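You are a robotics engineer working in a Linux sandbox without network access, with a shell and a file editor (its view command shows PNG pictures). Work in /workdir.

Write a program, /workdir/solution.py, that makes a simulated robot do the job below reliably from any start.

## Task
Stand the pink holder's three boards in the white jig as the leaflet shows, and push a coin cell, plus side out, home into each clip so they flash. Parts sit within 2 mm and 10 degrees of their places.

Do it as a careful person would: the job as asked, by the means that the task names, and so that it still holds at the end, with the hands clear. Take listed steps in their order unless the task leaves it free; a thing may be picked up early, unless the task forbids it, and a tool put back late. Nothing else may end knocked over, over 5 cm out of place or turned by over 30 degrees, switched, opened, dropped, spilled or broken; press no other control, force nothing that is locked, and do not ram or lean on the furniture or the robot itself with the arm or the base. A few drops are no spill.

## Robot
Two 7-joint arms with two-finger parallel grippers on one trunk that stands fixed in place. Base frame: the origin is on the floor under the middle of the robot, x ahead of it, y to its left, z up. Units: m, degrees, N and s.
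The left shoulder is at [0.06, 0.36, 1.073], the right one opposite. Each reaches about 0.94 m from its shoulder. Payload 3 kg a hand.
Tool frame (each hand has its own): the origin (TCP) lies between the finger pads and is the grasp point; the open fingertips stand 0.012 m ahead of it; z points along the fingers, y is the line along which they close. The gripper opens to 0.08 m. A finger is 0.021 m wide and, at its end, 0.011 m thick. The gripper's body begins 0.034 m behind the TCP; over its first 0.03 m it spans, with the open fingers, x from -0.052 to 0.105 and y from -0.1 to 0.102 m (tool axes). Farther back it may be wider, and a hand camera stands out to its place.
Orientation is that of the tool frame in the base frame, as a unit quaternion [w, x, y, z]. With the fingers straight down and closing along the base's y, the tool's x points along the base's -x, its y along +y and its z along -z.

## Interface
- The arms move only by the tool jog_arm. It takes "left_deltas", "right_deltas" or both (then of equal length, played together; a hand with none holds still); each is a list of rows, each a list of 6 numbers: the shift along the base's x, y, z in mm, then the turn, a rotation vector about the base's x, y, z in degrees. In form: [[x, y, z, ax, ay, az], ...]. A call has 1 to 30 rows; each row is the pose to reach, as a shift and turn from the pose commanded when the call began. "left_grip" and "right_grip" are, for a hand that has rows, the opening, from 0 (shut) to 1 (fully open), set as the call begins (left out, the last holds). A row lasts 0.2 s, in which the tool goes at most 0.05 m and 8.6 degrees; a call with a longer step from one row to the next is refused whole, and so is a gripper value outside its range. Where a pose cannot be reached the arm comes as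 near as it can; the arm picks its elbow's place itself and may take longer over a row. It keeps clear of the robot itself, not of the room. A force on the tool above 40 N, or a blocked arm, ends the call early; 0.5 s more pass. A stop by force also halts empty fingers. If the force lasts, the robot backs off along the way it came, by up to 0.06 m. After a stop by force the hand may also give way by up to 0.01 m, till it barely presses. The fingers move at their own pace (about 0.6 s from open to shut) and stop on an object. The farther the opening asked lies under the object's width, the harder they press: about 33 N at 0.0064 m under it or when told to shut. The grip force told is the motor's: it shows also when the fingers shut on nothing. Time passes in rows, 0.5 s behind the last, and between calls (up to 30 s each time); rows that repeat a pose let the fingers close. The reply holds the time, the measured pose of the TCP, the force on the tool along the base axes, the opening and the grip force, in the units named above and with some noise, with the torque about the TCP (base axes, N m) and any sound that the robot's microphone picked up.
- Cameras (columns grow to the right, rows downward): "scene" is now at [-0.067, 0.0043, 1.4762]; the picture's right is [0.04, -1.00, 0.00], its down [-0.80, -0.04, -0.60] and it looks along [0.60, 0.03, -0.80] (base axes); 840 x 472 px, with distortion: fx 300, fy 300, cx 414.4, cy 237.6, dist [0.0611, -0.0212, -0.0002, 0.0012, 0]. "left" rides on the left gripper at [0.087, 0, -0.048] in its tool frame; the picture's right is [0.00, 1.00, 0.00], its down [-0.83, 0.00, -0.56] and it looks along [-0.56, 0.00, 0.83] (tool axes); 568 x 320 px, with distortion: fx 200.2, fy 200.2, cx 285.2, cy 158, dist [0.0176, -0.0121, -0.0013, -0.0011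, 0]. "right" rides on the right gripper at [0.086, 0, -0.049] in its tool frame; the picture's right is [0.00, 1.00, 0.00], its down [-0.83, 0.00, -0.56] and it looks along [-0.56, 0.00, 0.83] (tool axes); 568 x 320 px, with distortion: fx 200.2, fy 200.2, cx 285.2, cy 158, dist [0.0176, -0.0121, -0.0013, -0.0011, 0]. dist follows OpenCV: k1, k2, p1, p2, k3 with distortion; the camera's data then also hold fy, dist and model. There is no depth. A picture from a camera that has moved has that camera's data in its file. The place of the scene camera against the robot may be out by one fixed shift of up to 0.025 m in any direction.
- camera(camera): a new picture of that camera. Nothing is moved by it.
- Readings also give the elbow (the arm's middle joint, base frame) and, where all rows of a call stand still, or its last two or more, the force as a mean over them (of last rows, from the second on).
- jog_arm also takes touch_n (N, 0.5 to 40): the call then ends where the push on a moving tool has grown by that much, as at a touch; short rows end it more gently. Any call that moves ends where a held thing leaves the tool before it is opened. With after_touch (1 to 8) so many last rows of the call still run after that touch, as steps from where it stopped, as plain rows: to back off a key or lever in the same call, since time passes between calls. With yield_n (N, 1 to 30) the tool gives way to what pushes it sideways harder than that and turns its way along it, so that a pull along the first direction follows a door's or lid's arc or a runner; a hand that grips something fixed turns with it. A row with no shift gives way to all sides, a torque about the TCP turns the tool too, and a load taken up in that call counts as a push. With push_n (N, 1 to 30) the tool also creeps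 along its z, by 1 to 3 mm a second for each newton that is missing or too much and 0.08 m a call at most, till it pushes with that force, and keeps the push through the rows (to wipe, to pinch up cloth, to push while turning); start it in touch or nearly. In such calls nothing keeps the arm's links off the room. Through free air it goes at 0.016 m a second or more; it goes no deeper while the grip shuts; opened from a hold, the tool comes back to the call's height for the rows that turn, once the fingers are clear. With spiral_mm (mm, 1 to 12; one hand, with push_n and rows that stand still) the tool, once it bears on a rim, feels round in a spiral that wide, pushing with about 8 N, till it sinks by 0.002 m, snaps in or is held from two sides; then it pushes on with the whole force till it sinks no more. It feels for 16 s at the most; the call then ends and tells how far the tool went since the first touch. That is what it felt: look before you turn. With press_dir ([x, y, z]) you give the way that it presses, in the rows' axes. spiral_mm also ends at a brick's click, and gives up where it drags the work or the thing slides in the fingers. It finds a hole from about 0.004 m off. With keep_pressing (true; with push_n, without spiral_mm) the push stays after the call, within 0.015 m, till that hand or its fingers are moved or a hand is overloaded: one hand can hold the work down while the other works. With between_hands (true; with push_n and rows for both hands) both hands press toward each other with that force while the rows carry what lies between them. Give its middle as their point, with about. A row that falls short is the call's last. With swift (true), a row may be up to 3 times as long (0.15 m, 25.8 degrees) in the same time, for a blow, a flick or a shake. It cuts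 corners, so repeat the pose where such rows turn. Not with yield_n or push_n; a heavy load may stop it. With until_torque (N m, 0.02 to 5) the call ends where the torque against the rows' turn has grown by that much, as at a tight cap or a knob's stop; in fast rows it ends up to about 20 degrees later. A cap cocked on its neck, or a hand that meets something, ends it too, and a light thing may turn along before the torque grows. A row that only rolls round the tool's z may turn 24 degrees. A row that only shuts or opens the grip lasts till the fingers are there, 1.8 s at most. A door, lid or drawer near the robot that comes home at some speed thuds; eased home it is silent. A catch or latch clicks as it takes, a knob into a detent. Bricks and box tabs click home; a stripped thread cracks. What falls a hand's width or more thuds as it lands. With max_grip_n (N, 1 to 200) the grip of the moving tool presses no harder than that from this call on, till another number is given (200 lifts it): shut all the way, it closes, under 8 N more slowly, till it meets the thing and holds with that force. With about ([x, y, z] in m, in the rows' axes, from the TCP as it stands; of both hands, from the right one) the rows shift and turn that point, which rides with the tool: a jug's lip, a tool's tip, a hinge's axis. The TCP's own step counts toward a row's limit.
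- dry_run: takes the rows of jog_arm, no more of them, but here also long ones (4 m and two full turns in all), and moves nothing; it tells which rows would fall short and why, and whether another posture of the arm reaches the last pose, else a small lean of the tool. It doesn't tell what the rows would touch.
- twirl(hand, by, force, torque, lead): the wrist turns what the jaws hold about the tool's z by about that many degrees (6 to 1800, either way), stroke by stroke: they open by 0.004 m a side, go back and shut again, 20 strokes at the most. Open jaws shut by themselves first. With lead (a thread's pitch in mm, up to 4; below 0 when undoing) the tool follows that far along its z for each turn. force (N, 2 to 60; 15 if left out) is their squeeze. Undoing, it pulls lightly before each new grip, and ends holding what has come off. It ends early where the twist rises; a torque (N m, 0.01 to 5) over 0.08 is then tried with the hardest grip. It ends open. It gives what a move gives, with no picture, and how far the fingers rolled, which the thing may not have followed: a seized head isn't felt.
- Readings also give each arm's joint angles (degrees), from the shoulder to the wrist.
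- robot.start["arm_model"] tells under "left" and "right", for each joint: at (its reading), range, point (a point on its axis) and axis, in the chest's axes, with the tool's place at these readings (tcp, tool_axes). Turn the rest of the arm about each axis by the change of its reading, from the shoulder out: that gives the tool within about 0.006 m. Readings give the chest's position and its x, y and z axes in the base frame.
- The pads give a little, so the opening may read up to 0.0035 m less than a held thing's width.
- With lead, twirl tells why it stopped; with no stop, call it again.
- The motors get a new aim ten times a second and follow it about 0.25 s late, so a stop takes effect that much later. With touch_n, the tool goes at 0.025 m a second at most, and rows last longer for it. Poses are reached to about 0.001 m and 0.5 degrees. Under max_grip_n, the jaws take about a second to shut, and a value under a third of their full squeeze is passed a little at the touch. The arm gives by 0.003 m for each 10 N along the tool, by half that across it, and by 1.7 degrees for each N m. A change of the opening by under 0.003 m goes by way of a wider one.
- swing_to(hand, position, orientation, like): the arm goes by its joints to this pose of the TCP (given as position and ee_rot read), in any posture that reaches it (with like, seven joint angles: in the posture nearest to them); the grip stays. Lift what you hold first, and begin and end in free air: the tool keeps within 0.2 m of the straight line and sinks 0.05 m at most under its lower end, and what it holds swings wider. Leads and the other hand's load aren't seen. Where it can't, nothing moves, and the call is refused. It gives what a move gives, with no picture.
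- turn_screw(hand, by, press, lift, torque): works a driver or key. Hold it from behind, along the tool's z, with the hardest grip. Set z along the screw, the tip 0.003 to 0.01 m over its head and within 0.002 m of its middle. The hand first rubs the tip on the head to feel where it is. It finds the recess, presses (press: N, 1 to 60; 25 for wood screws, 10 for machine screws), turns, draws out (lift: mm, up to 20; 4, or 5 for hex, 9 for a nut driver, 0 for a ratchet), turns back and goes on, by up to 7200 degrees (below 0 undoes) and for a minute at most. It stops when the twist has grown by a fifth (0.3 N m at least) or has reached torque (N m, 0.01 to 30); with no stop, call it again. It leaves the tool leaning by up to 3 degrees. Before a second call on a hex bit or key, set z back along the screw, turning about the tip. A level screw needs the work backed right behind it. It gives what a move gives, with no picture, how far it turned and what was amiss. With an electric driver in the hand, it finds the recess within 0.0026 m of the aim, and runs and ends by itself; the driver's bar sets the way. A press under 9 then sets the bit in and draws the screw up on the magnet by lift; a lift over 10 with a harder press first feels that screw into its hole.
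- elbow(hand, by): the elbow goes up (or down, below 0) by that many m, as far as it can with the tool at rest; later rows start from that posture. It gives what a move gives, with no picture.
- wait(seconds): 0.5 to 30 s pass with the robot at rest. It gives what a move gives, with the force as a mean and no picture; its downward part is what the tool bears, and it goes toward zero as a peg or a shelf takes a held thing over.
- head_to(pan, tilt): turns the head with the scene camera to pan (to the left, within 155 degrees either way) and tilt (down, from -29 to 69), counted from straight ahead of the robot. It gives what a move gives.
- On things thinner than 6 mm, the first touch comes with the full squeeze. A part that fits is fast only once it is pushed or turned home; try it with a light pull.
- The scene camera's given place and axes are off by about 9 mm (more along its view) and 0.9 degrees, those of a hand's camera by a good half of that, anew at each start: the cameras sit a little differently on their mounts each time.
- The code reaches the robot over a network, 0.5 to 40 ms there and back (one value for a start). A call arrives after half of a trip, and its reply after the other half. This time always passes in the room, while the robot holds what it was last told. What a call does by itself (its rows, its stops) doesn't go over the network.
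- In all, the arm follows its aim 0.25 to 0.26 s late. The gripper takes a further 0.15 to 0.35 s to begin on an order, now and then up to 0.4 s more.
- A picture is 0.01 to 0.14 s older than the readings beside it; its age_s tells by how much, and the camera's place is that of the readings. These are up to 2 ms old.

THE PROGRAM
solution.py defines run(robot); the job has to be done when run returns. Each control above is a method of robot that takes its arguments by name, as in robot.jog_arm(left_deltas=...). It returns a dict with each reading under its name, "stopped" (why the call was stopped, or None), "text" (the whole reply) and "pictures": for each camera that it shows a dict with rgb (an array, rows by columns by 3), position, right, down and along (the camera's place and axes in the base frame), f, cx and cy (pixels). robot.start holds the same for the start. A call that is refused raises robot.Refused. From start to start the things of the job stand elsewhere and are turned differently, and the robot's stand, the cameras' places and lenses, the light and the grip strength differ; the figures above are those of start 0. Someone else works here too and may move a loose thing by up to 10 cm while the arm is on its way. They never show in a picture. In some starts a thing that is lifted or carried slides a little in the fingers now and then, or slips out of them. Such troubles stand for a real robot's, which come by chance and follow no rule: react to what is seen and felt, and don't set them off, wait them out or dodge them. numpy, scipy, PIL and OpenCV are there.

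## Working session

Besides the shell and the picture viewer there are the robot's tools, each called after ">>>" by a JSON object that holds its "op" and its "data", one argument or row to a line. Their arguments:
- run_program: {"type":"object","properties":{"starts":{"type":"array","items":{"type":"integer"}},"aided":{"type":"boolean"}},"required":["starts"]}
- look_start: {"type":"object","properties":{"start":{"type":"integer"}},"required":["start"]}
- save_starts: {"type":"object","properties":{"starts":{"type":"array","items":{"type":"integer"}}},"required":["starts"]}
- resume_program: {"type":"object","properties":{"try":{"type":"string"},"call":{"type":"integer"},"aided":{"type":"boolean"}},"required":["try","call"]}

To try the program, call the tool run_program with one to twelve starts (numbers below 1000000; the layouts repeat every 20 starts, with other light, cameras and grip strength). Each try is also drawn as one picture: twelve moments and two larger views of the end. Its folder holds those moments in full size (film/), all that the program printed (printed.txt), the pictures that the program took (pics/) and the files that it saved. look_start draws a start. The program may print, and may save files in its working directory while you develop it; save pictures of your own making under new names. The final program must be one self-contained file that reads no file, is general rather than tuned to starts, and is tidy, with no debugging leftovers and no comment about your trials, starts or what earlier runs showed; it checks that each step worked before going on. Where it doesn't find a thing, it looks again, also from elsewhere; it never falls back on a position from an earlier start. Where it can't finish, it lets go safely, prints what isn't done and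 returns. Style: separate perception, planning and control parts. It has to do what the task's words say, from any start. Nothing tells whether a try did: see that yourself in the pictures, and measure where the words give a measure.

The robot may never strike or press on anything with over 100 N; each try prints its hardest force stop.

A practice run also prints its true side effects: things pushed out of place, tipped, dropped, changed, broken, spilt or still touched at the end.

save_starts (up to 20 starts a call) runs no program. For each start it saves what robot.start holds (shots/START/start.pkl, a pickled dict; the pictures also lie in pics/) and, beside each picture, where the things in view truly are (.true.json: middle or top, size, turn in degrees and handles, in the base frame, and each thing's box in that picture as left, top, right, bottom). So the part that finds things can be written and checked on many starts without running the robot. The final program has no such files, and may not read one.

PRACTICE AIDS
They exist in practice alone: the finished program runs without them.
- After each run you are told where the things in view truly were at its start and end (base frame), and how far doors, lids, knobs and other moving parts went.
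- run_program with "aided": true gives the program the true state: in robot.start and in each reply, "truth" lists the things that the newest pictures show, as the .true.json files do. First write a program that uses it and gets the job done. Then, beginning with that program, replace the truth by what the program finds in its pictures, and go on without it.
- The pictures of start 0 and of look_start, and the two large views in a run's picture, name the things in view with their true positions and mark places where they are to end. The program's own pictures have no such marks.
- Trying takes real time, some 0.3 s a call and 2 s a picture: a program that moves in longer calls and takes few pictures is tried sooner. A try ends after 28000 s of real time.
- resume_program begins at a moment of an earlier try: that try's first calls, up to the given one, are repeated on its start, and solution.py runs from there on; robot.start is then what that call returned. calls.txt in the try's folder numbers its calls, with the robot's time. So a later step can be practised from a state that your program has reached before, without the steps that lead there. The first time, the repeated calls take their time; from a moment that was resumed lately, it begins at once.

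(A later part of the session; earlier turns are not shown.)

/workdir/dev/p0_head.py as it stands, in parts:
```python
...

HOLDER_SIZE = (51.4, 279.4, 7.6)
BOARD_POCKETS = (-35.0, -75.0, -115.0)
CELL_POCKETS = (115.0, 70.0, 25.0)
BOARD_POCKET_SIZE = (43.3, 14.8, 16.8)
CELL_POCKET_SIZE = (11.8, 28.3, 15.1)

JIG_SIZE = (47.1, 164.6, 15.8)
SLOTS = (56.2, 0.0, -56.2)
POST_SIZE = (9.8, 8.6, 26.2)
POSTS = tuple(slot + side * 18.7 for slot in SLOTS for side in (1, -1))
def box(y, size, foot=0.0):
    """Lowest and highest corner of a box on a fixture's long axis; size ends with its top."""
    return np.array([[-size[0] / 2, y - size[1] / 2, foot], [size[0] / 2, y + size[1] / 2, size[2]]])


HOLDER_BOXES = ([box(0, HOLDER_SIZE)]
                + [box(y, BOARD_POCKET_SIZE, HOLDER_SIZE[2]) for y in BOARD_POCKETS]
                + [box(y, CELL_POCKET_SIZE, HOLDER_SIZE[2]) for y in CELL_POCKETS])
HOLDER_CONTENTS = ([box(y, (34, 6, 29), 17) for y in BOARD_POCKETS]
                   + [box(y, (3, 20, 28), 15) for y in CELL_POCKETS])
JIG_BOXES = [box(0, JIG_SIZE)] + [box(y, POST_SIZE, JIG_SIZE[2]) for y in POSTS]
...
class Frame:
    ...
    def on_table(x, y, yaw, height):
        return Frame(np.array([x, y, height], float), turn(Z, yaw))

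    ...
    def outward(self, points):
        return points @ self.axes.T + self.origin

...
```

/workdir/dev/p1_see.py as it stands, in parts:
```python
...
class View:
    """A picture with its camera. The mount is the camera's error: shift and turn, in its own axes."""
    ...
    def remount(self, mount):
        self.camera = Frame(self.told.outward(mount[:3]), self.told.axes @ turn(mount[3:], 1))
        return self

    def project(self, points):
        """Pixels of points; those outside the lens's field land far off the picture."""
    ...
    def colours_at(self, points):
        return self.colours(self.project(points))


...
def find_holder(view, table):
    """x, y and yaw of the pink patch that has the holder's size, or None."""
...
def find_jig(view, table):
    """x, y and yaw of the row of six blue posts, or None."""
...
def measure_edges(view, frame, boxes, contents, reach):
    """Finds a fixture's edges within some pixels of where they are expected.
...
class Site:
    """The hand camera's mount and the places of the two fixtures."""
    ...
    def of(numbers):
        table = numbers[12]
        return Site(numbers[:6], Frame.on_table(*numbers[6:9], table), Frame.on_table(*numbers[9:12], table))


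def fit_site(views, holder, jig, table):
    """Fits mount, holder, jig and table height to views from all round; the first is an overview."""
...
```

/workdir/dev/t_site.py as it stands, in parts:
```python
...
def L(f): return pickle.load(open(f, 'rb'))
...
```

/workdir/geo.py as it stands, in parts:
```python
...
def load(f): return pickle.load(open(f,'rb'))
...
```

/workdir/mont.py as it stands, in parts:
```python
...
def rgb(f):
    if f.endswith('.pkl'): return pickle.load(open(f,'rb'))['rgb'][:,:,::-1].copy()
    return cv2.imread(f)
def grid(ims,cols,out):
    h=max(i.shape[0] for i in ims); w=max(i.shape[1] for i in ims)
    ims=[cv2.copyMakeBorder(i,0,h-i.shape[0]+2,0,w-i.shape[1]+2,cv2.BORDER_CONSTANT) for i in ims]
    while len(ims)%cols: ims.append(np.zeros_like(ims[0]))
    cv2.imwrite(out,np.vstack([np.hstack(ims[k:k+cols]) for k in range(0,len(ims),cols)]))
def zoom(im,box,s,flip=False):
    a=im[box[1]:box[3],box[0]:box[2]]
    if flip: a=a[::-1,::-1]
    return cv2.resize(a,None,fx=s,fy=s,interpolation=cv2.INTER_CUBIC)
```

```bash
cd /workdir; cat dev/t_site.py dev/t_scene.py dev/base.py mont.py; ls runs/046_start1; cat runs/046_start1/printed.txt | head -60
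```

```text
import sys, pickle, time, glob, re
exec(open('dev/p0_head.py').read()); exec(open('dev/p1_see.py').read())
np.set_printoptions(precision=2, suppress=True, linewidth=200)
def L(f): return pickle.load(open(f, 'rb'))
if __name__ == '__main__':
  for d in sys.argv[1:]:
    t = time.time()
    views = [View(L(f)) for f in sorted(glob.glob(d + '/v[0-9].pkl'))]
    h, j = find_holder(views[0], 750), find_jig(views[0], 750); print(d, h, j, [len(match_posts(v, Frame.on_table(*j, 750))[0]) for v in views])
    s = fit_site(views, h, j, 750)
    print('   ', s.fit.x, len(s.fit.fun), np.median(abs(s.fit.fun)).round(3), round(time.time() - t, 1))
exec(open('dev/t_site.py').read().split("if __name__")[0])
import json
for s in range(20):
    st = L('shots/%d/start.pkl' % s)
    d = json.load(open(glob.glob('shots/%d/pics/*scene.true.json' % s)[0])); d = d if isinstance(d, list) else d.get('things', d)
    c = 1000 * np.mean([t['centre'] for t in d if 'cell' in t['name']], 0) - [0, 70, 0]
    h = find_holder(View(st['pictures']['scene']), 750)
    print(s, None if h is None else h - [c[0], c[1], 0], end=' | ')
import numpy as np, pickle
from scipy.spatial.transform import Rotation as Rot
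np.set_printoptions(precision=1, suppress=True, linewidth=200)
DOWN = np.diag([-1.0, 1.0, -1.0])
def rz(a): return Rot.from_euler('z', a, degrees=True).as_matrix()
def ry(a): return Rot.from_euler('y', a, degrees=True).as_matrix()
def rx(a): return Rot.from_euler('x', a, degrees=True).as_matrix()
class Hand:
    def __init__(self, robot, side):
        self.robot, self.side, self.last = robot, side, robot.start
        self.p, self.R = self.pos, self.rot
    @property
    def pos(self): return 1000 * np.array(self.last[self.side + '_position'], float)
    @property
    def rot(self):
        w, x, y, z = self.last[self.side + '_ee_rot']; return Rot.from_quat([x, y, z, w]).as_matrix()
    @property
    def gap(self): return 1000 * self.last[self.side + '_finger_gap']
    @property
    def force(self): return np.array(self.last.get(self.side + '_mean force', self.last[self.side + '_ft_force']), float)
    def move(self, p=None, R=None, gap=None, step=40, hold=0, **kw):
        p = self.p if p is None else np.array(p, float)
        R = self.R if R is None else R
        while True:
            d = p - self.p
            rv = Rot.from_matrix(R @ self.R.T).as_rotvec(degrees=True)
            n = max(1, int(np.ceil(max(np.linalg.norm(d) / step, np.linalg.norm(rv) / 8.0))))
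            m = min(n, 30 - hold)
            rows = [(np.r_[d, rv] * (i + 1) / n).tolist() for i in range(m)]
            a = {self.side + '_deltas': rows + [rows[-1]] * hold}
            if gap is not None: a[self.side + '_grip'] = gap / 80
            self.last = self.robot.jog_arm(**a, **kw)
            ex = [x for x in self.last['text'].split('\n') if not x.startswith(('left', 'right', 'chest', 'head', 'time', 'stops'))]
            if ex: print('   !!', ex)
            if self.last['stopped']:
                self.p, self.R = self.pos, self.rot; return False
            self.p = self.p + d * m / n
            self.R = Rot.from_rotvec(rv * m / n, degrees=True).as_matrix() @ self.R
            if m == n: return True
    def err(self): return np.r_[self.pos - self.p, Rot.from_matrix(self.rot @ self.R.T).as_rotvec(degrees=True)]
    def pic(self, name):
        r = self.robot.camera(camera=self.side); pic = r['pictures'][self.side]
        pic['tcp'] = self.pos; pic['R'] = self.rot; pic['gap'] = self.gap; pic['truth'] = r.get('truth')
        pickle.dump(pic, open(name + '.pkl', 'wb')); return r.get('truth', [])
    def inhand(self, name):
        T = [t for t in self.pic(name) if t['name'] in ('flasher board', 'fresh coin cell')]
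        t = min(T, key=lambda t: np.linalg.norm(1000 * np.array(t['centre']) - self.pos))
        print('  ', name, 'in hand', self.rot.T @ (1000 * np.array(t['centre']) - self.pos), t['yaw'], t['tilt'], round(1000 * (t['foot_top_z'][1] - t['foot_top_z'][0])), 'gap %.1f' % self.gap, 'err', self.err())
R90 = rz(90) @ DOWN
T5 = ry(-5); U = np.array([0, -1., 0]); V = T5 @ [0, 0, 1.]; N = T5 @ [-1., 0, 0]; R5 = T5 @ R90
_a = np.radians(47); D = U * np.cos(_a) + V * np.sin(_a); E = -U * np.sin(_a) + V * np.cos(_a); BB = np.array([D, E, N]); UVN = np.array([U, V, N])
Z = np.array([0, 0, 1.])
def cellc(C, s, e=0.0, off=0.0): return C + 0.4 * U + D * s + E * e + N * (2.05 + off)
def pinch_pose(C, R, g, vl, bias, nr=2.0):
    tx, ty, tz = R.T
    base = C + U * (-16.5 + bias) + V * vl - ty * g / 2 - tz * 11.8
    corner = base - ty * g / 2 - tx * 10.5 + tz * 11.8
    return base + tx * (nr - (corner - C) @ N) / (tx @ N)
def one(A, C, name):
    out = []
    for t in A.pic(name):
        c = np.array(t['centre']) * 1000
        if np.linalg.norm(c - C) < 25:
            if t['name'] == 'fresh coin cell': out.append(('c', np.round(BB @ (c - cellc(C, 0)), 1).tolist(), t['tilt']))
            if t['name'] == 'flasher board': out.append(('b', np.round(UVN @ (c - C), 1).tolist(), t['tilt']))
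    return out
def run(robot):
    L = Hand(robot, 'left'); A = Hand(robot, 'right')
    cells = [t['centre'] for t in robot.start['truth'] if t['name'] == 'fresh coin cell']
    hx = 1000 * np.mean([c[0] for c in cells]); hy = 1000 * np.mean([c[1] for c in cells]) - 70
    hx, hy = 10 * round(hx / 10), 5 * round(hy / 5); print('holder', hx, hy)
    L.move([420, hy + 500, 1080])
    A.move([hx + 60, hy - 60, 1030])
    views = [(0, 0, 0, 60, 0, 930), (0, 0, 0, 65, 0, 855), (0, 25, 0, 40, 0, 850), (0, -25, 0, 30, 0, 850), (-90, 0, 0, 45, 40, 850), (0, 0, 22, 50, 30, 860), (0, 0, -22, 50, -30, 860), (90, 0, 0, 45, -40, 850), (179.9, 0, 0, 28, 0, 855)]
    for i, (yaw, a, b, x, y, z) in enumerate(views):
        A.move([hx + x, hy + y, z], rx(b) @ ry(a) @ rz(yaw) @ DOWN, hold=2); A.pic('v%d' % i); print('view', i, A.err(), A.last['right_joint angles'])
    A.move([hx, hy, 840], R90); 
    A.move([hx + 25, hy + 70, 810], DOWN, hold=2); A.pic('cells')
    for k, y in enumerate((-35, -75, -115)):
        A.move([hx + 25, hy + y, 810], DOWN, hold=2); A.pic('side%d' % k)
    slots = [np.array([hx + 94.8, hy + y, 776.3]) for y in (56.2, 0, -56.2)]
    for k, (y, yaw) in enumerate([(-35, 179.9), (-75, 0), (-115, 179.9)]):
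        C = slots[k]
        A.move([hx, hy + y, 812], rz(yaw) @ DOWN, gap=16)
        A.move([hx, hy + y, 780.5], step=10, hold=2)
        A.move(gap=0, hold=5, max_grip_n=200); A.inhand('b%dgrip' % k)
        A.move([hx, hy + y, 812], step=10, hold=1); A.inhand('b%dlift' % k)
        p = C + V * 12 + N * 1.3
        A.move(p + V * 24, R5)
        A.move(p + V * 14, step=5, hold=1); A.inhand('b%dover' % k)
        A.move(p - V * 2, step=2, touch_n=3); print('   down', UVN @ (A.pos - p), UVN @ A.force)
        A.move(gap=16, hold=4)
        A.move(p + V * 24, step=10, hold=1); print('   board', one(A, C, 'b%ddone' % k))
    for k, y in enumerate((115, 70, 25)):
        C = slots[k]
        def at(s, off): return cellc(C, s, 0.3, off) + V * 17
        A.move([hx, hy + y, 815], R90, gap=12)
        A.move([hx, hy + y, 785], step=10, hold=2)
        A.move(gap=0, hold=5, max_grip_n=200); A.inhand('c%dgrip' % k)
        A.move([hx, hy + y, 822], step=10, hold=1); A.inhand('c%dlift' % k)
        A.move(at(36, 3), R5)
        A.move(at(21, 3), step=5, hold=1); A.inhand('c%dover' % k)
        A.move(at(21, -0.2), hold=1)
        A.move(at(13, -0.2), step=1, hold=2); print('   in', BB @ (A.pos - at(0, 0)), BB @ A.force)
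        A.move(gap=8, hold=4)
        A.move(A.p + V * 20, step=5)
        R = T5 @ rx(-3) @ rz(-12) @ DOWN
        g = 31; p = pinch_pose(C, R, g, 4, 1)
        A.move(p + V * 30, R, gap=45, hold=2); print('   rest', one(A, C, 'c%drest' % k))
        A.move(p, step=5, hold=2)
        for j in range(5):
            A.move(gap=0, max_grip_n=5, hold=8); g0 = A.gap
            A.move(pinch_pose(C, R, g0 - 1, -2, 1), step=1, hold=2); g = A.gap
            msg = '   stroke %.1f %.1f v %.1f F %s' % (g0, g, (A.pos - pinch_pose(C, R, g, 0, 0)) @ V, UVN @ A.force)
            A.move(pinch_pose(C, R, g, 0.5, 2.5), hold=1)
            A.move(gap=g + 8, hold=3)
            A.move(pinch_pose(C, R, g, 4, 1), hold=1); print(msg, one(A, C, 'c%ds%d' % (k, j)))
        A.move(p + V * 30, step=10)
    A.move([hx + 70, hy, 830], DOWN, gap=80, hold=2)
    for j in range(8):
        A.pic('end%d' % j); A.move()
    A.move([hx + 30, hy, 950])
import sys, cv2, numpy as np, pickle
def rgb(f):
    if f.endswith('.pkl'): return pickle.load(open(f,'rb'))['rgb'][:,:,::-1].copy()
    return cv2.imread(f)
def grid(ims,cols,out):
    h=max(i.shape[0] for i in ims); w=max(i.shape[1] for i in ims)
    ims=[cv2.copyMakeBorder(i,0,h-i.shape[0]+2,0,w-i.shape[1]+2,cv2.BORDER_CONSTANT) for i in ims]
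    while len(ims)%cols: ims.append(np.zeros_like(ims[0]))
    cv2.imwrite(out,np.vstack([np.hstack(ims[k:k+cols]) for k in range(0,len(ims),cols)]))
def zoom(im,box,s,flip=False):
    a=im[box[1]:box[3],box[0]:box[2]]
    if flip: a=a[::-1,::-1]
    return cv2.resize(a,None,fx=s,fy=s,interpolation=cv2.INTER_CUBIC)
b0done.pkl
b0grip.pkl
b0lift.pkl
b0over.pkl
b1done.pkl
b1grip.pkl
b1lift.pkl
b1over.pkl
b2done.pkl
b2grip.pkl
b2lift.pkl
b2over.pkl
c0grip.pkl
c0lift.pkl
c0over.pkl
c0rest.pkl
c0s0.pkl
c0s1.pkl
c0s2.pkl
c0s3.pkl
c0s4.pkl
c0s5.pkl
c1grip.pkl
c1lift.pkl
c1over.pkl
c1rest.pkl
c1s0.pkl
c1s1.pkl
c1s2.pkl
c1s3.pkl
c1s4.pkl
c2grip.pkl
c2lift.pkl
c2over.pkl
c2rest.pkl
c2s0.pkl
c2s1.pkl
c2s2.pkl
c2s3.pkl
c2s4.pkl
c2s5.pkl
calls.txt
cells.pkl
end0.pkl
end1.pkl
end2.pkl
end3.pkl
end4.pkl
end5.pkl
film
film.png
pics
printed.txt
side0.pkl
side1.pkl
side2.pkl
solution.py
v0.pkl
v1.pkl
v2.pkl
v3.pkl
v4.pkl
v5.pkl
v6.pkl
v7.pkl
v8.pkl
holder 410 65
   b0grip in hand [ 0.2  0.1 15.1] 0.0 89 21 gap 5.3 err [-0.3  0.2  0.1 -0.2 -0.2  0.1]
   b0lift in hand [ 0.6  0.4 14.4] 0.0 89 21 gap 5.3 err [ 0.4 -0.5  0.4 -0.2 -0.1  0.1]
   b0over in hand [ 0.3 -0.  14.7] -90.0 96 22 gap 5.3 err [-0.1  0.1  0.2  0.2  0.   0.2]
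   down [-0.7  5.6  0.4] [ 0.4 -0.   0.7]
   board [('b', [-0.8, -0.1, 1.8], 95)]
   b1grip in hand [-0.3 -0.3 15. ] 180.0 90 21 gap 4.9 err [-0.3  0.3  0.  -0.1  0.   0. ]
   b1lift in hand [ 0.3 -0.5 14.4] 180.0 90 21 gap 4.9 err [-0.7  0.5 -0.6 -0.1  0.   0. ]
   b1over in hand [-0.6  0.2 14.6] -91.0 97 22 gap 4.9 err [ 0.1 -0.6  0.1 -0.1 -0.2 -0.4]
   down [-0.8  9.   0.6] [-0.3  0.   0.3]
   board [('b', [-1.0, -0.1, 1.8], 95)]
   b2grip in hand [-0.2 -0.1 15.1] 0.0 91 21 gap 5.1 err [ 0.2  0.   0.1 -0.2 -0.1  0.3]
   b2lift in hand [-0.  -0.1 15.1] 0.0 91 21 gap 5.1 err [ 0.  -1.  -0.9 -0.2 -0.1  0.2]
   b2over in hand [-0.4 -0.1 14.3] -90.0 98 21 gap 5.1 err [-0.1 -0.1 -0.2 -0.3  0.2  0.1]
   down [-0.3  8.8  0.5] [ 0.3 -1.7  0.9]
   board [('b', [-0.2, -0.1, 1.8], 94)]
   c0grip in hand [-0.3  0.2 16.9] -90.0 89 20 gap 2.1 err [ 0.2 -0.3 -0.1  0.2  0.   0. ]
   c0lift in hand [-0.4  0.1 17.5] -90.0 89 19 gap 2.1 err [-0.9  0.6  0.5  0.2  0.   0. ]
   c0over in hand [-0.7 -0.3 16.9] -90.0 94 20 gap 2.1 err [ 0.4 -0.4 -0.5  0.   0.1 -0.1]
   in [14.3 -0.4  0.1] [-0.2  0.  -0.1]
   rest [('b', [-0.8, -0.1, 1.8], 95), ('c', [10.5, 0.5, 1.1], 96)]
   stroke 30.2 [0.7 6.1 1.2] 29.7 [-0.2  1.   1.6] F [-0.7  4.1 -1.3] [('b', [0.2, -0.1, 1.8], 95), ('c', [6.2, 0.6, 0.3], 96)]
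   stroke 29.7 [-0.1  5.7  0.7] 29.3 [0.1 0.7 1.3] F [-1.   7.2  0.9] [('b', [0.2, -0.1, 1.8], 95), ('c', [5.5, 1.3, 0.3], 96)]
   stroke 29.3 [-0.1  5.4  1.9] 29.2 [-0.6  0.6  1.9] F [-0.5  4.9  0.1] [('b', [0.2, -0.1, 1.8], 95), ('c', [4.1, 1.4, 0.4], 96)]
   stroke 28.2 [0.3 5.9 1.2] 28.2 [0.2 1.1 1. ] F [-2.   3.7 -0.3] [('b', [0.2, -0.1, 1.8], 95), ('c', [2.7, 1.4, 0.5], 95)]
   stroke 26.2 [0.5 6.5 1.2] 26.6 [-0.   1.4  1.2] F [1.1 6.7 0.6] [('b', [0.2, -0.1, 1.8], 95), ('c', [-0.2, 0.1, 0.8], 95)]
   stroke 25.0 [0.4 5.1 1.5] 25.9 [-0.5  1.8  1.6] F [3.4 9.6 1.2] [('b', [0.2, -0.1, 1.8], 95), ('c', [-0.2, 0.1, 0.8], 95)]
   c1grip in hand [ 0.1 -0.  16.8] -90.0 89 20 gap 2.0 err [ 0.   0.1 -0.2  0.1  0.1 -0.1]
   c1lift in hand [-0.1 -0.  19.8] -89.0 88 19 gap 2.0 err [ 0.  -0.1 -0.2  0.1  0.1 -0.1]
   c1over in hand [-0.4  0.5 19.3] -90.0 92 20 gap 2.0 err [-0.   0.   0.   0.4  0.2 -0.2]
   in [16.3 -0.  -0.2] [ 0.4  0.  -0.3]
   rest [('b', [-1.0, -0.1, 1.8], 95), ('c', [9.6, -0.1, 0.2], 96)]
   stroke 30.5 [0.1 6.  1.4] 30.6 [-0.3  0.6  2.4] F [-2.4  4.9 -1.5] [('b', [0.0, -0.1, 1.8], 95), ('c', [7.5, 2.1, 0.2], 96)]
   stroke 29.4 [0.4 6.8 1.6] 29.0 [-0.2  0.8  1.4] F [-1.9  3.7  0.5] [('b', [0.0, -0.1, 1.8], 95), ('c', [4.6, 0.8, 0.4], 96)]
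   stroke 28.1 [0.4 6.8 1.5] 27.7 [-0.5  0.7  1.7] F [-1.8  3.8 -0.9] [('b', [0.0, -0.1, 1.8], 95), ('c', [1.8, 0.9, 0.6], 95)]
   stroke 26.2 [0.1 6.1 1.2] 26.5 [-0.6  0.9  1.4] F [1.8 7.4 1.5] [('b', [0.0, -0.1, 1.8], 95), ('c', [0.4, 0.9, 0.7], 95)]
   stroke 25.6 [0.  4.4 0.9] 25.8 [0.1 2.4 0.6] F [-0.6  7.3  1.3] [('b', [0.0, -0.1, 1.8], 95), ('c', [-0.3, 0.3, 0.8], 95)]
   c2grip in hand [-0.2  0.3 16.8] -90.0 89 20 gap 2.2 err [ 0.3 -0.3 -0.2  0.2 -0.1  0.1]
   c2lift in hand [-0.3  0.5 16.8] -90.0 89 20 gap 2.2 err [-0.5  0.6 -0.2  0.2 -0.1  0.1]
   c2over in hand [ 0.   0.6 19. ] -89.0 93 20 gap 2.2 err [-0.  -0.4 -0.3  0.3 -0.2  0. ]
   in [15.7  0.3  0.2] [ 1.8  1.8 -0.2]
   rest [('b', [-1.2, -0.1, 1.8], 95), ('c', [9.4, 0.0, 0.2], 96)]
   stroke 30.2 [-0.1  5.5  0.8] 29.8 [-0.2  0.7  1.2] F [-1.8  6.5 -0.2] [('b', [-0.2, -0.1, 1.8], 95), ('c', [6.7, 1.6, 0.2], 96)]
   stroke 29.4 [0.  5.9 1.2] 29.3 [-0.2  0.6  0.7] F [-1.7  5.5  0.6] [('b', [-0.2, -0.1, 1.8], 95), ('c', [4.5, 0.9, 0.4], 96)]
   stroke 28.3 [0.1 5.7 0.5] 28.4 [-0.8  0.6  0.9] F [-0.7  7.   0.9] [('b', [-0.2, -0.1, 1.8], 95), ('c', [3.1, 1.0, 0.5], 96)]
   stroke 26.4 [0.4 6.5 1.2] 26.5 [-0.3  0.8  0.9] F [-1.2  7.2  1. ] [('b', [-0.2, -0.1, 1.8], 95), ('c', [0.3, 1.1, 0.7], 95)]
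   stroke 25.6 [0.1 5.4 0.8] 26.3 [-0.1  1.3  0.7] F [-0.8  9.   2.1] [('b', [-0.2, -0.1, 1.8], 95), ('c', [-0.4, 0.4, 0.8], 95)]
   stroke 25.0 [0.2 4.2 0.7] 26.2 [-0.6  1.9  0.6] F [1.4 8.9 1.3] [('b', [-0.2, -0.1, 1.8], 95), ('c', [-0.4, 0.4, 0.8], 95)]
```

View /workdir/start0/pics/000_scene.png

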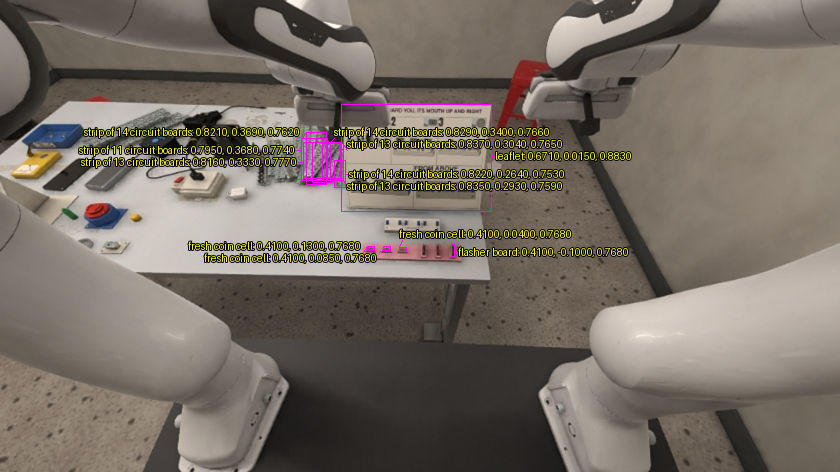

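```bash
cd /workdir; python - <<'E'
from mont import *
d='runs/046_start1/'
grid([rgb(d+n+'.pkl')[::-1,::-1] for n in ['v0','v1','v2','v3','v4','v5','v6','v7','v8','cells','side0','side1']],3,'tmp/a.png')
ims=[]
for s in (1,2,3,5,6,7):
    d='runs/046_start%d/'%s
    for j in range(4): ims.append(zoom(rgb(d+'end%d.pkl'%j),(120,40,450,215),1.3,True))
grid(ims,4,'tmp/b.png')
E
```

```text
(no output)
```

View /workdir/tmp/a.png

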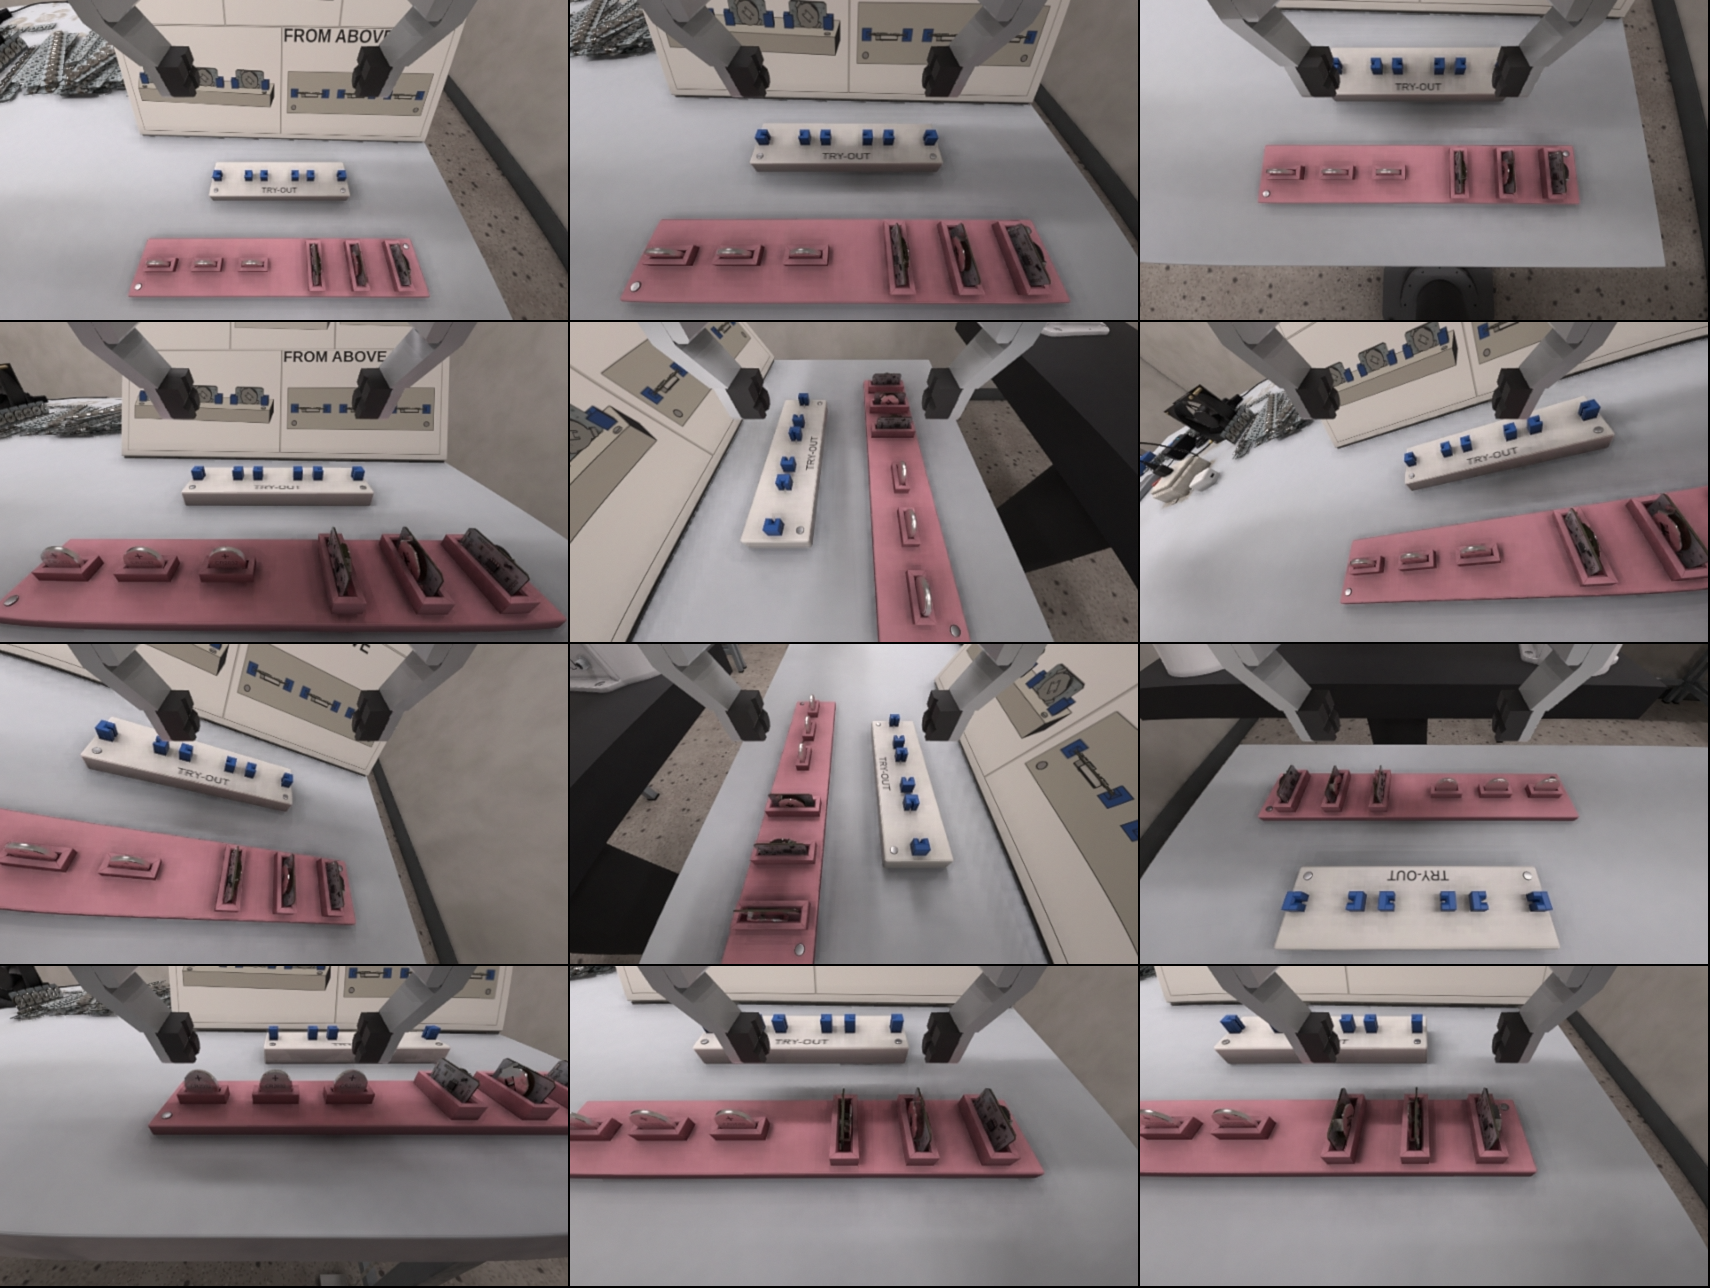

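View /workdir/tmp/b.png

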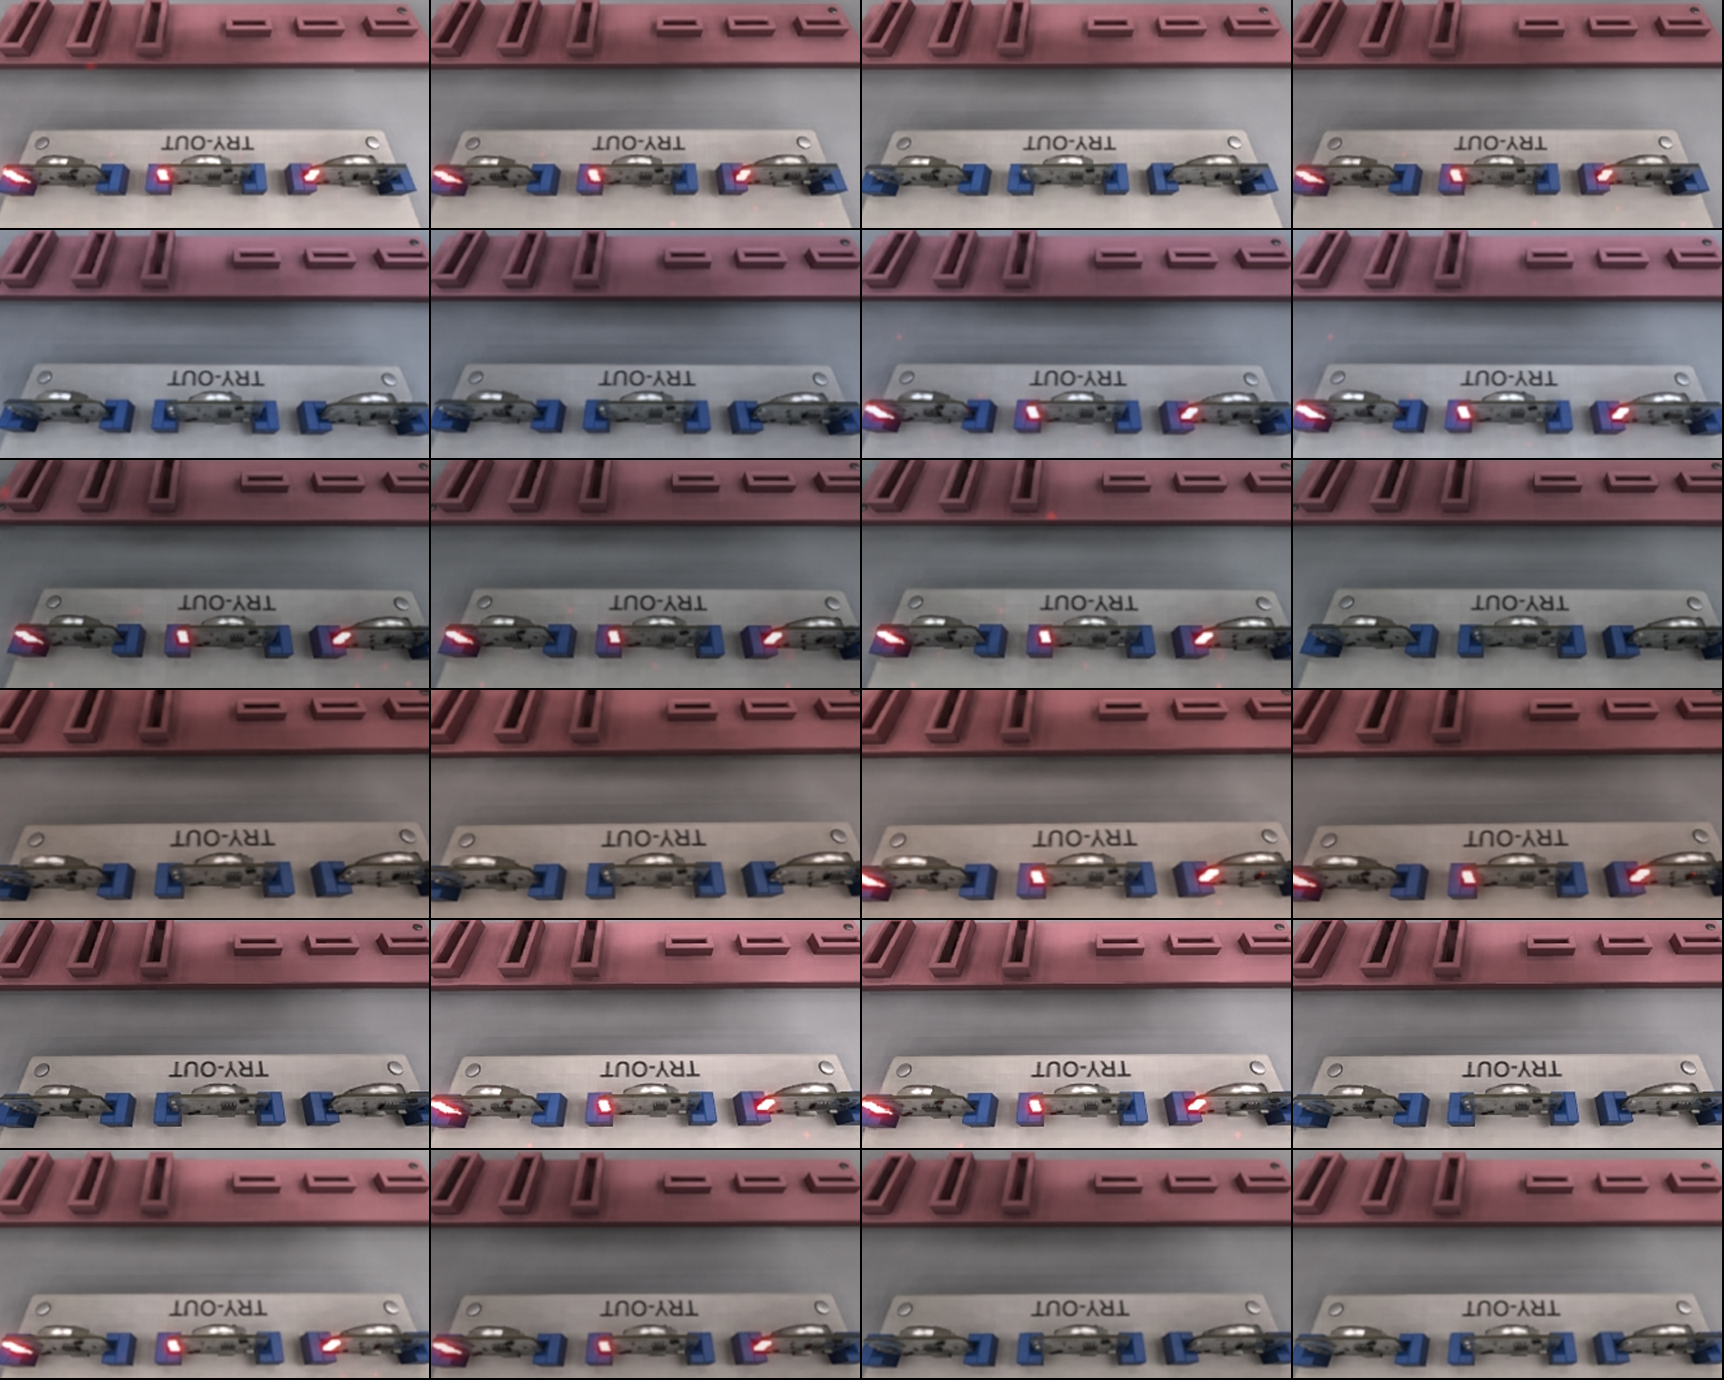

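```bash
cd /workdir; python dev/t_site.py runs/046_start{1,2,3,5,6,7} runs/044_start4 runs/044_start8; for s in 1 2 3 5 6 7; do head -1 runs/046_start$s/printed.txt; done; python - <<'E'
import pickle
p=pickle.load(open('runs/046_start1/v1.pkl','rb'))
for t in p['truth']: print(t)
print({k:v for k,v in p.items() if k not in('rgb','truth')})
E
```

```text
runs/046_start1 [412.    68.61   0.06] [506.09  68.44   0.01] [6, 6, 5, 6, 5, 6, 6, 5, 6]
    [ -3.39   0.18  -4.05   0.05   0.01  -0.06 410.57  65.23   0.07 505.46  65.23   0.08 749.01] 3211 0.174 4.3
runs/046_start2 [307.2   63.54  -0.52] [402.61  63.16  -0.05] [6, 6, 6, 6, 5, 6, 6, 0, 6]
    [  0.38  -1.     0.53  -0.8    0.24  -0.21 310.03  64.76   0.07 404.94  64.74   0.05 748.9 ] 3095 0.201 4.5
runs/046_start3 [311.27  60.73  -0.51] [408.24  59.79  -0.47] [6, 6, 5, 6, 5, 6, 6, 4, 6]
    [  4.    -2.62   0.95  -0.08   0.25  -0.54 310.29  64.64   0.14 405.19  64.81   0.14 749.39] 3081 0.162 4.3
runs/046_start5 [356.84 113.25   0.21] [456.51 113.21   0.11] [6, 6, 5, 5, 5, 6, 5, 4, 6]
    [  2.89  -2.27   8.46  -0.12  -0.3    0.05 359.71 114.92  -0.02 454.61 114.85   0.04 748.87] 2913 0.164 4.1
runs/046_start6 [307.75 -38.22   0.63] [405.01 -37.36   0.56] [6, 6, 5, 6, 5, 6, 6, 4, 6]
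    [  2.38  -0.27   3.08  -0.2   -0.13   0.45 310.19 -35.23   0.08 405.15 -35.17   0.04 749.26] 3225 0.202 4.5
runs/046_start7 [304.1  114.37   0.43] [399.1  115.15   0.21] [6, 6, 6, 6, 5, 6, 6, 5, 6]
    [  1.78   4.29   1.17  -0.29  -0.37   0.32 310.18 115.38  -0.02 405.12 115.31  -0.04 749.16] 3076 0.161 4.3
runs/044_start4 [360.85  68.62  -0.08] [458.9   67.51  -0.47] [6, 6, 6, 6, 4, 6, 6, 5, 6]
    [ -0.85  -2.29   2.53   0.24  -0.38  -0.43 359.72  64.67   0.01 454.58  64.68   0.03 748.68] 3012 0.155 4.8
runs/044_start8 [352.68 164.96   0.23] [451.91 164.91   0.15] [6, 6, 6, 6, 4, 6, 6, 5, 5]
    [  2.2    0.63  11.03  -0.4   -0.48  -0.11 359.99 164.92   0.12 454.89 165.02   0.14 749.09] 2950 0.187 5.5
holder 410 65
holder 310 65
holder 310 65
holder 360 115
holder 310 -35
holder 310 115
{'name': 'flasher board', 'centre': [0.41, 0.03, 0.768], 'size': [0.034, 0.021, 0.006], 'yaw': 0.0, 'tilt': 92, 'foot_top_z': [0.758, 0.779]}
{'name': 'fresh coin cell', 'centre': [0.41, 0.18, 0.768], 'size': [0.02, 0.02, 0.003], 'yaw': -90.0, 'tilt': 90, 'foot_top_z': [0.758, 0.778]}
{'name': 'flasher board', 'centre': [0.41, -0.009, 0.768], 'size': [0.034, 0.021, 0.006], 'yaw': -180.0, 'tilt': 92, 'foot_top_z': [0.758, 0.779]}
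{'name': 'fresh coin cell', 'centre': [0.41, 0.135, 0.768], 'size': [0.02, 0.02, 0.003], 'yaw': -90.0, 'tilt': 90, 'foot_top_z': [0.758, 0.778]}
{'name': 'flasher board', 'centre': [0.41, -0.05, 0.768], 'size': [0.034, 0.021, 0.006], 'yaw': 0.0, 'tilt': 92, 'foot_top_z': [0.758, 0.779]}
{'name': 'fresh coin cell', 'centre': [0.41, 0.09, 0.768], 'size': [0.02, 0.02, 0.003], 'yaw': -90.0, 'tilt': 90, 'foot_top_z': [0.758, 0.778]}
{'name': 'leaflet', 'centre': [0.675, 0.062, 0.883], 'size': [0.42, 0.193, 0.265], 'yaw': -92.0, 'tilt': 0, 'foot_top_z': [0.75, 1.015]}
{'name': 'plug charger', 'centre': [0.615, 0.635, 0.762], 'size': [0.062, 0.036, 0.024], 'yaw': 105.0, 'tilt': 0, 'foot_top_z': [0.75, 0.774]}
{'name': 'strip of 14 circuit boards', 'centre': [0.822, 0.314, 0.753], 'size': [0.034, 0.294, 0.006], 'yaw': -93.0, 'tilt': 180, 'foot_top_z': [0.75, 0.756]}
{'position': array([0.3888, 0.0635, 0.9034]), 'right': array([-1.e-03,  1.e+00, -5.e-04]), 'down': array([0.8262, 0.0011, 0.5633]), 'along': array([ 5.633e-01,  2.000e-04, -8.262e-01]), 'f': 200.2, 'cx': 285.2, 'cy': 158.0, 'fy': 200.2, 'dist': array([ 0.0176, -0.0121, -0.0013, -0.0011,  0.    ]), 'model': 'radial', 'age_s': 0.018, 'tcp': array([474.6,  63.4, 855. ]), 'R': array([[-0.999998, -0.002   ,  0.      ],
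       [-0.002   ,  0.999998,  0.      ],
       [-0.      ,  0.      , -1.      ]]), 'gap': 80.19999999999999}
```

```bash
cd /workdir; cat > dev/t_dims.py <<'E'
exec(open('dev/t_site.py').read().split("if __name__")[0])
sets={'046_start1':(410,65),'046_start2':(310,65),'046_start3':(310,65),'046_start5':(360,115),'046_start6':(310,-35),'046_start7':(310,115),'044_start4':(360,65),'044_start8':(360,165)}
def boxes(q):
    H=q[0:3];B=q[3:6];Cc=q[6:9];J=q[9:12];P=q[12:15]; slot,half=q[15:17]
    posts=[s+side*half for s in (slot,0,-slot) for side in (1,-1)]
    return ([box(0,H)]+[box(y,B,H[2]) for y in BOARD_POCKETS]+[box(y,Cc,H[2]) for y in CELL_POCKETS], [box(0,J)]+[box(y,P,J[2])+[q[18],0,0] for y in posts])
q0=np.r_[HOLDER_SIZE,BOARD_POCKET_SIZE,CELL_POCKET_SIZE,JIG_SIZE,POST_SIZE,SLOTS[0],18.7,95,0]
data=[]
for d,(x,y) in sets.items():
    views=[View(L(f)) for f in sorted(glob.glob('runs/'+d+'/v[0-9].pkl'))]
    s=fit_site(views,find_holder(views[0],750),find_jig(views[0],750),750)
    E_=[]
    for v in views:
        row=[]
        for fr,bx,ct in((s.holder,HOLDER_BOXES,HOLDER_CONTENTS),(s.jig,JIG_BOXES,[])):
            pts,pix,nor,w=measure_edges(v,fr,bx,ct,1.5)
            # assign each point to a box, with relative coordinates
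            idx=np.zeros(len(pts),int); rel=np.zeros((len(pts),3))
            for i,(lo,hi) in enumerate(bx):
                r=(pts-lo)/(hi-lo); on=np.all((r>-1e-6)&(r<1+1e-6),1)&((np.isclose(r,0)|np.isclose(r,1)).sum(1)>=2)
                idx[on]=i; rel[on]=r[on]
            row.append((idx,rel,pix,nor,w))
        E_.append(row)
    data.append((views,E_,x,y,s.mount))
n=len(q0)
def res(p):
    q=p[:n]; bx=[np.array(b) for b in boxes(q)]; out=[]
    for k,(views,E_,x,y,_) in enumerate(data):
        m=p[n+9*k:n+9*k+9]
        fr=(Frame.on_table(x+m[6],y+m[7],0,750+m[8]),Frame.on_table(x+q[17]+m[6],y+m[7],0,750+m[8]))
        for v,row in zip(views,E_):
            v.remount(m[:6])
            for f,b,(idx,rel,pix,nor,w) in zip(fr,bx,row):
                pts=b[idx,0]+rel*(b[idx,1]-b[idx,0])
                out.append(((v.project(f.outward(pts))-pix)*nor).sum(1)*w)
    S=p[n:].reshape(-1,9)[:,6:]
    r=np.concatenate(out); r=np.sign(r)*0.3*np.sqrt(np.log1p((r/0.3)**2))
    return np.r_[r,S.mean(0)*W]
for W in (100,np.array([100,100,0.01])):
    p0=np.r_[q0,np.concatenate([np.r_[d[4],0,0,0] for d in data])]
    f=least_squares(res,p0,max_nfev=12)
    print(W,f.cost); print(q0); print(f.x[:n]); print(f.x[n:].reshape(-1,9)[:,6:].T)
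E
python dev/t_dims.py
```

```text
100 592.0199044354448
[ 51.4 279.4   7.6  43.3  14.8  16.8  11.8  28.3  15.1  47.1 164.6  15.8   9.8   8.6  26.2  56.2  18.7  95.    0. ]
[ 51.11 279.91   6.38  43.11  14.81  16.13  11.72  28.28  14.08  47.36 165.23  14.35   9.9    8.46  25.49  56.    18.68  95.06  -0.04]
[[ 0.49 -0.06  0.21 -0.34  0.15  0.13 -0.35 -0.1 ]
 [ 0.31 -0.18 -0.2  -0.05 -0.14  0.41 -0.28  0.04]
 [ 0.   -0.15  0.38 -0.16  0.21  0.08 -0.32 -0.05]]
[100.   100.     0.01] 593.2556903099623
[ 51.4 279.4   7.6  43.3  14.8  16.8  11.8  28.3  15.1  47.1 164.6  15.8   9.8   8.6  26.2  56.2  18.7  95.    0. ]
[ 51.11 279.93 -45.38  43.11  14.81 -35.64  11.72  28.28 -37.68  47.35 165.17 -37.39   9.9    8.46 -26.27  56.    18.68  95.06  -0.03]
[[ 0.49 -0.05  0.21 -0.34  0.15  0.13 -0.35 -0.1 ]
 [ 0.31 -0.18 -0.2  -0.05 -0.14  0.4  -0.28  0.04]
 [51.76 51.59 52.14 51.59 51.97 51.83 51.44 51.7 ]]
```

```bash
cd /workdir; python - <<'E'
import re
s=open('dev/p0_head.py').read()
s=s.replace('(51.4, 279.4, 7.6)','(51.1, 279.9, 6.4)').replace('(43.3, 14.8, 16.8)','(43.1, 14.8, 16.1)').replace('(11.8, 28.3, 15.1)','(11.7, 28.3, 14.1)').replace('(47.1, 164.6, 15.8)','(47.4, 165.2, 14.4)').replace('(56.2, 0.0, -56.2)','(56.0, 0.0, -56.0)').replace('(9.8, 8.6, 26.2)','(9.9, 8.5, 25.5)')
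open('dev/p0_head.py','w').write(s)
E
cat > dev/t_cache.py <<'E'
exec(open('dev/t_site.py').read().split("if __name__")[0])
out={}
for d in sys.argv[1:]:
    views=[View(L(f)) for f in sorted(glob.glob(d+'/v[0-9].pkl'))]
    s=fit_site(views,find_holder(views[0],750),find_jig(views[0],750),750); print(d,s.fit.x)
    np.save(d+'/site.npy',s.fit.x)
E
python dev/t_cache.py runs/046_start{1,2,3,5,6,7} runs/044_start4 runs/044_start8
cat > dev/t_faces.py <<'E'
exec(open('dev/t_site.py').read().split("if __name__")[0])
from mont import grid
ims=[]
for st in (1,2,3,5,6,7):
    d='runs/046_start%d/'%st; s=Site.of(np.load(d+'site.npy'))
    for n,dx in (('cells',-1.6),('v3',-1.6),('v8',1.6)):
        v=View(L(d+n+'.pkl'),s.mount)
        for y in CELL_POCKETS:
            a,b=np.meshgrid(np.arange(12,-12,-1/7),np.arange(12,-6,-1/7))
            P=np.stack([0*a+dx,y+a,18+b],-1)
            im=v.colours_at(s.holder.outward(P)); ims.append(np.clip(im*170/np.percentile(im,80),0,255).astype(np.uint8)[...,::-1])
grid(ims,9,'tmp/a.png')
ims=[]
for st in (1,2,3,5,6,7):
    d='runs/046_start%d/'%st; s=Site.of(np.load(d+'site.npy'))
    for k,y in enumerate(BOARD_POCKETS):
        v=View(L(d+'side%d.pkl'%k),s.mount)
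        a,b=np.meshgrid(np.arange(10,-10,-1/7),np.arange(25,-30,-1/7))
        P=np.stack([b,y+a,28.5+0*a],-1)
        im=v.colours_at(s.holder.outward(P)); ims.append(np.clip(im*170/np.percentile(im,80),0,255).astype(np.uint8)[...,::-1])
grid(ims,9,'tmp/b.png')
E
PYTHONPATH=. python dev/t_faces.py
```

```text
runs/046_start1 [ -3.44   0.28  -4.1    0.06   0.02  -0.06 410.57  65.28   0.08 505.49  65.28   0.09 750.01]
runs/046_start2 [  0.34  -0.74   0.57  -0.73   0.26  -0.24 310.04  64.8    0.08 404.93  64.79   0.07 749.87]
runs/046_start3 [  3.97  -2.44   0.9   -0.06   0.26  -0.54 310.3   64.69   0.15 405.21  64.84   0.18 750.43]
runs/046_start5 [  2.82  -2.14   8.41  -0.1   -0.28   0.03 359.74 114.96   0.01 454.66 114.88   0.1  749.87]
runs/046_start6 [  2.35  -0.09   3.07  -0.15  -0.13   0.45 310.21 -35.19   0.07 405.16 -35.16   0.06 750.21]
runs/046_start7 [  1.72   4.45   1.21  -0.25  -0.35   0.29 310.2  115.41   0.01 405.12 115.34   0.02 750.09]
runs/044_start4 [ -0.91  -2.12   2.44   0.26  -0.36  -0.44 359.75  64.7    0.04 454.62  64.69   0.05 749.73]
runs/044_start8 [  2.15   0.8   11.02  -0.36  -0.46  -0.11 360.02 164.97   0.13 454.88 165.04   0.17 750.04]Traceback (most recent call last):
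  File "/workdir/dev/t_faces.py", line 1, in <module>
    exec(open('dev/t_site.py').read().split("if __name__")[0])
    ~~~~^^^^^^^^^^^^^^^^^^^^^^^^^^^^^^^^^^^^^^^^^^^^^^^^^^^^^^
  File "<string>", line 2, in <module>
  File "<string>", line 8, in <module>
ModuleNotFoundError: No module named 'cv2'
```

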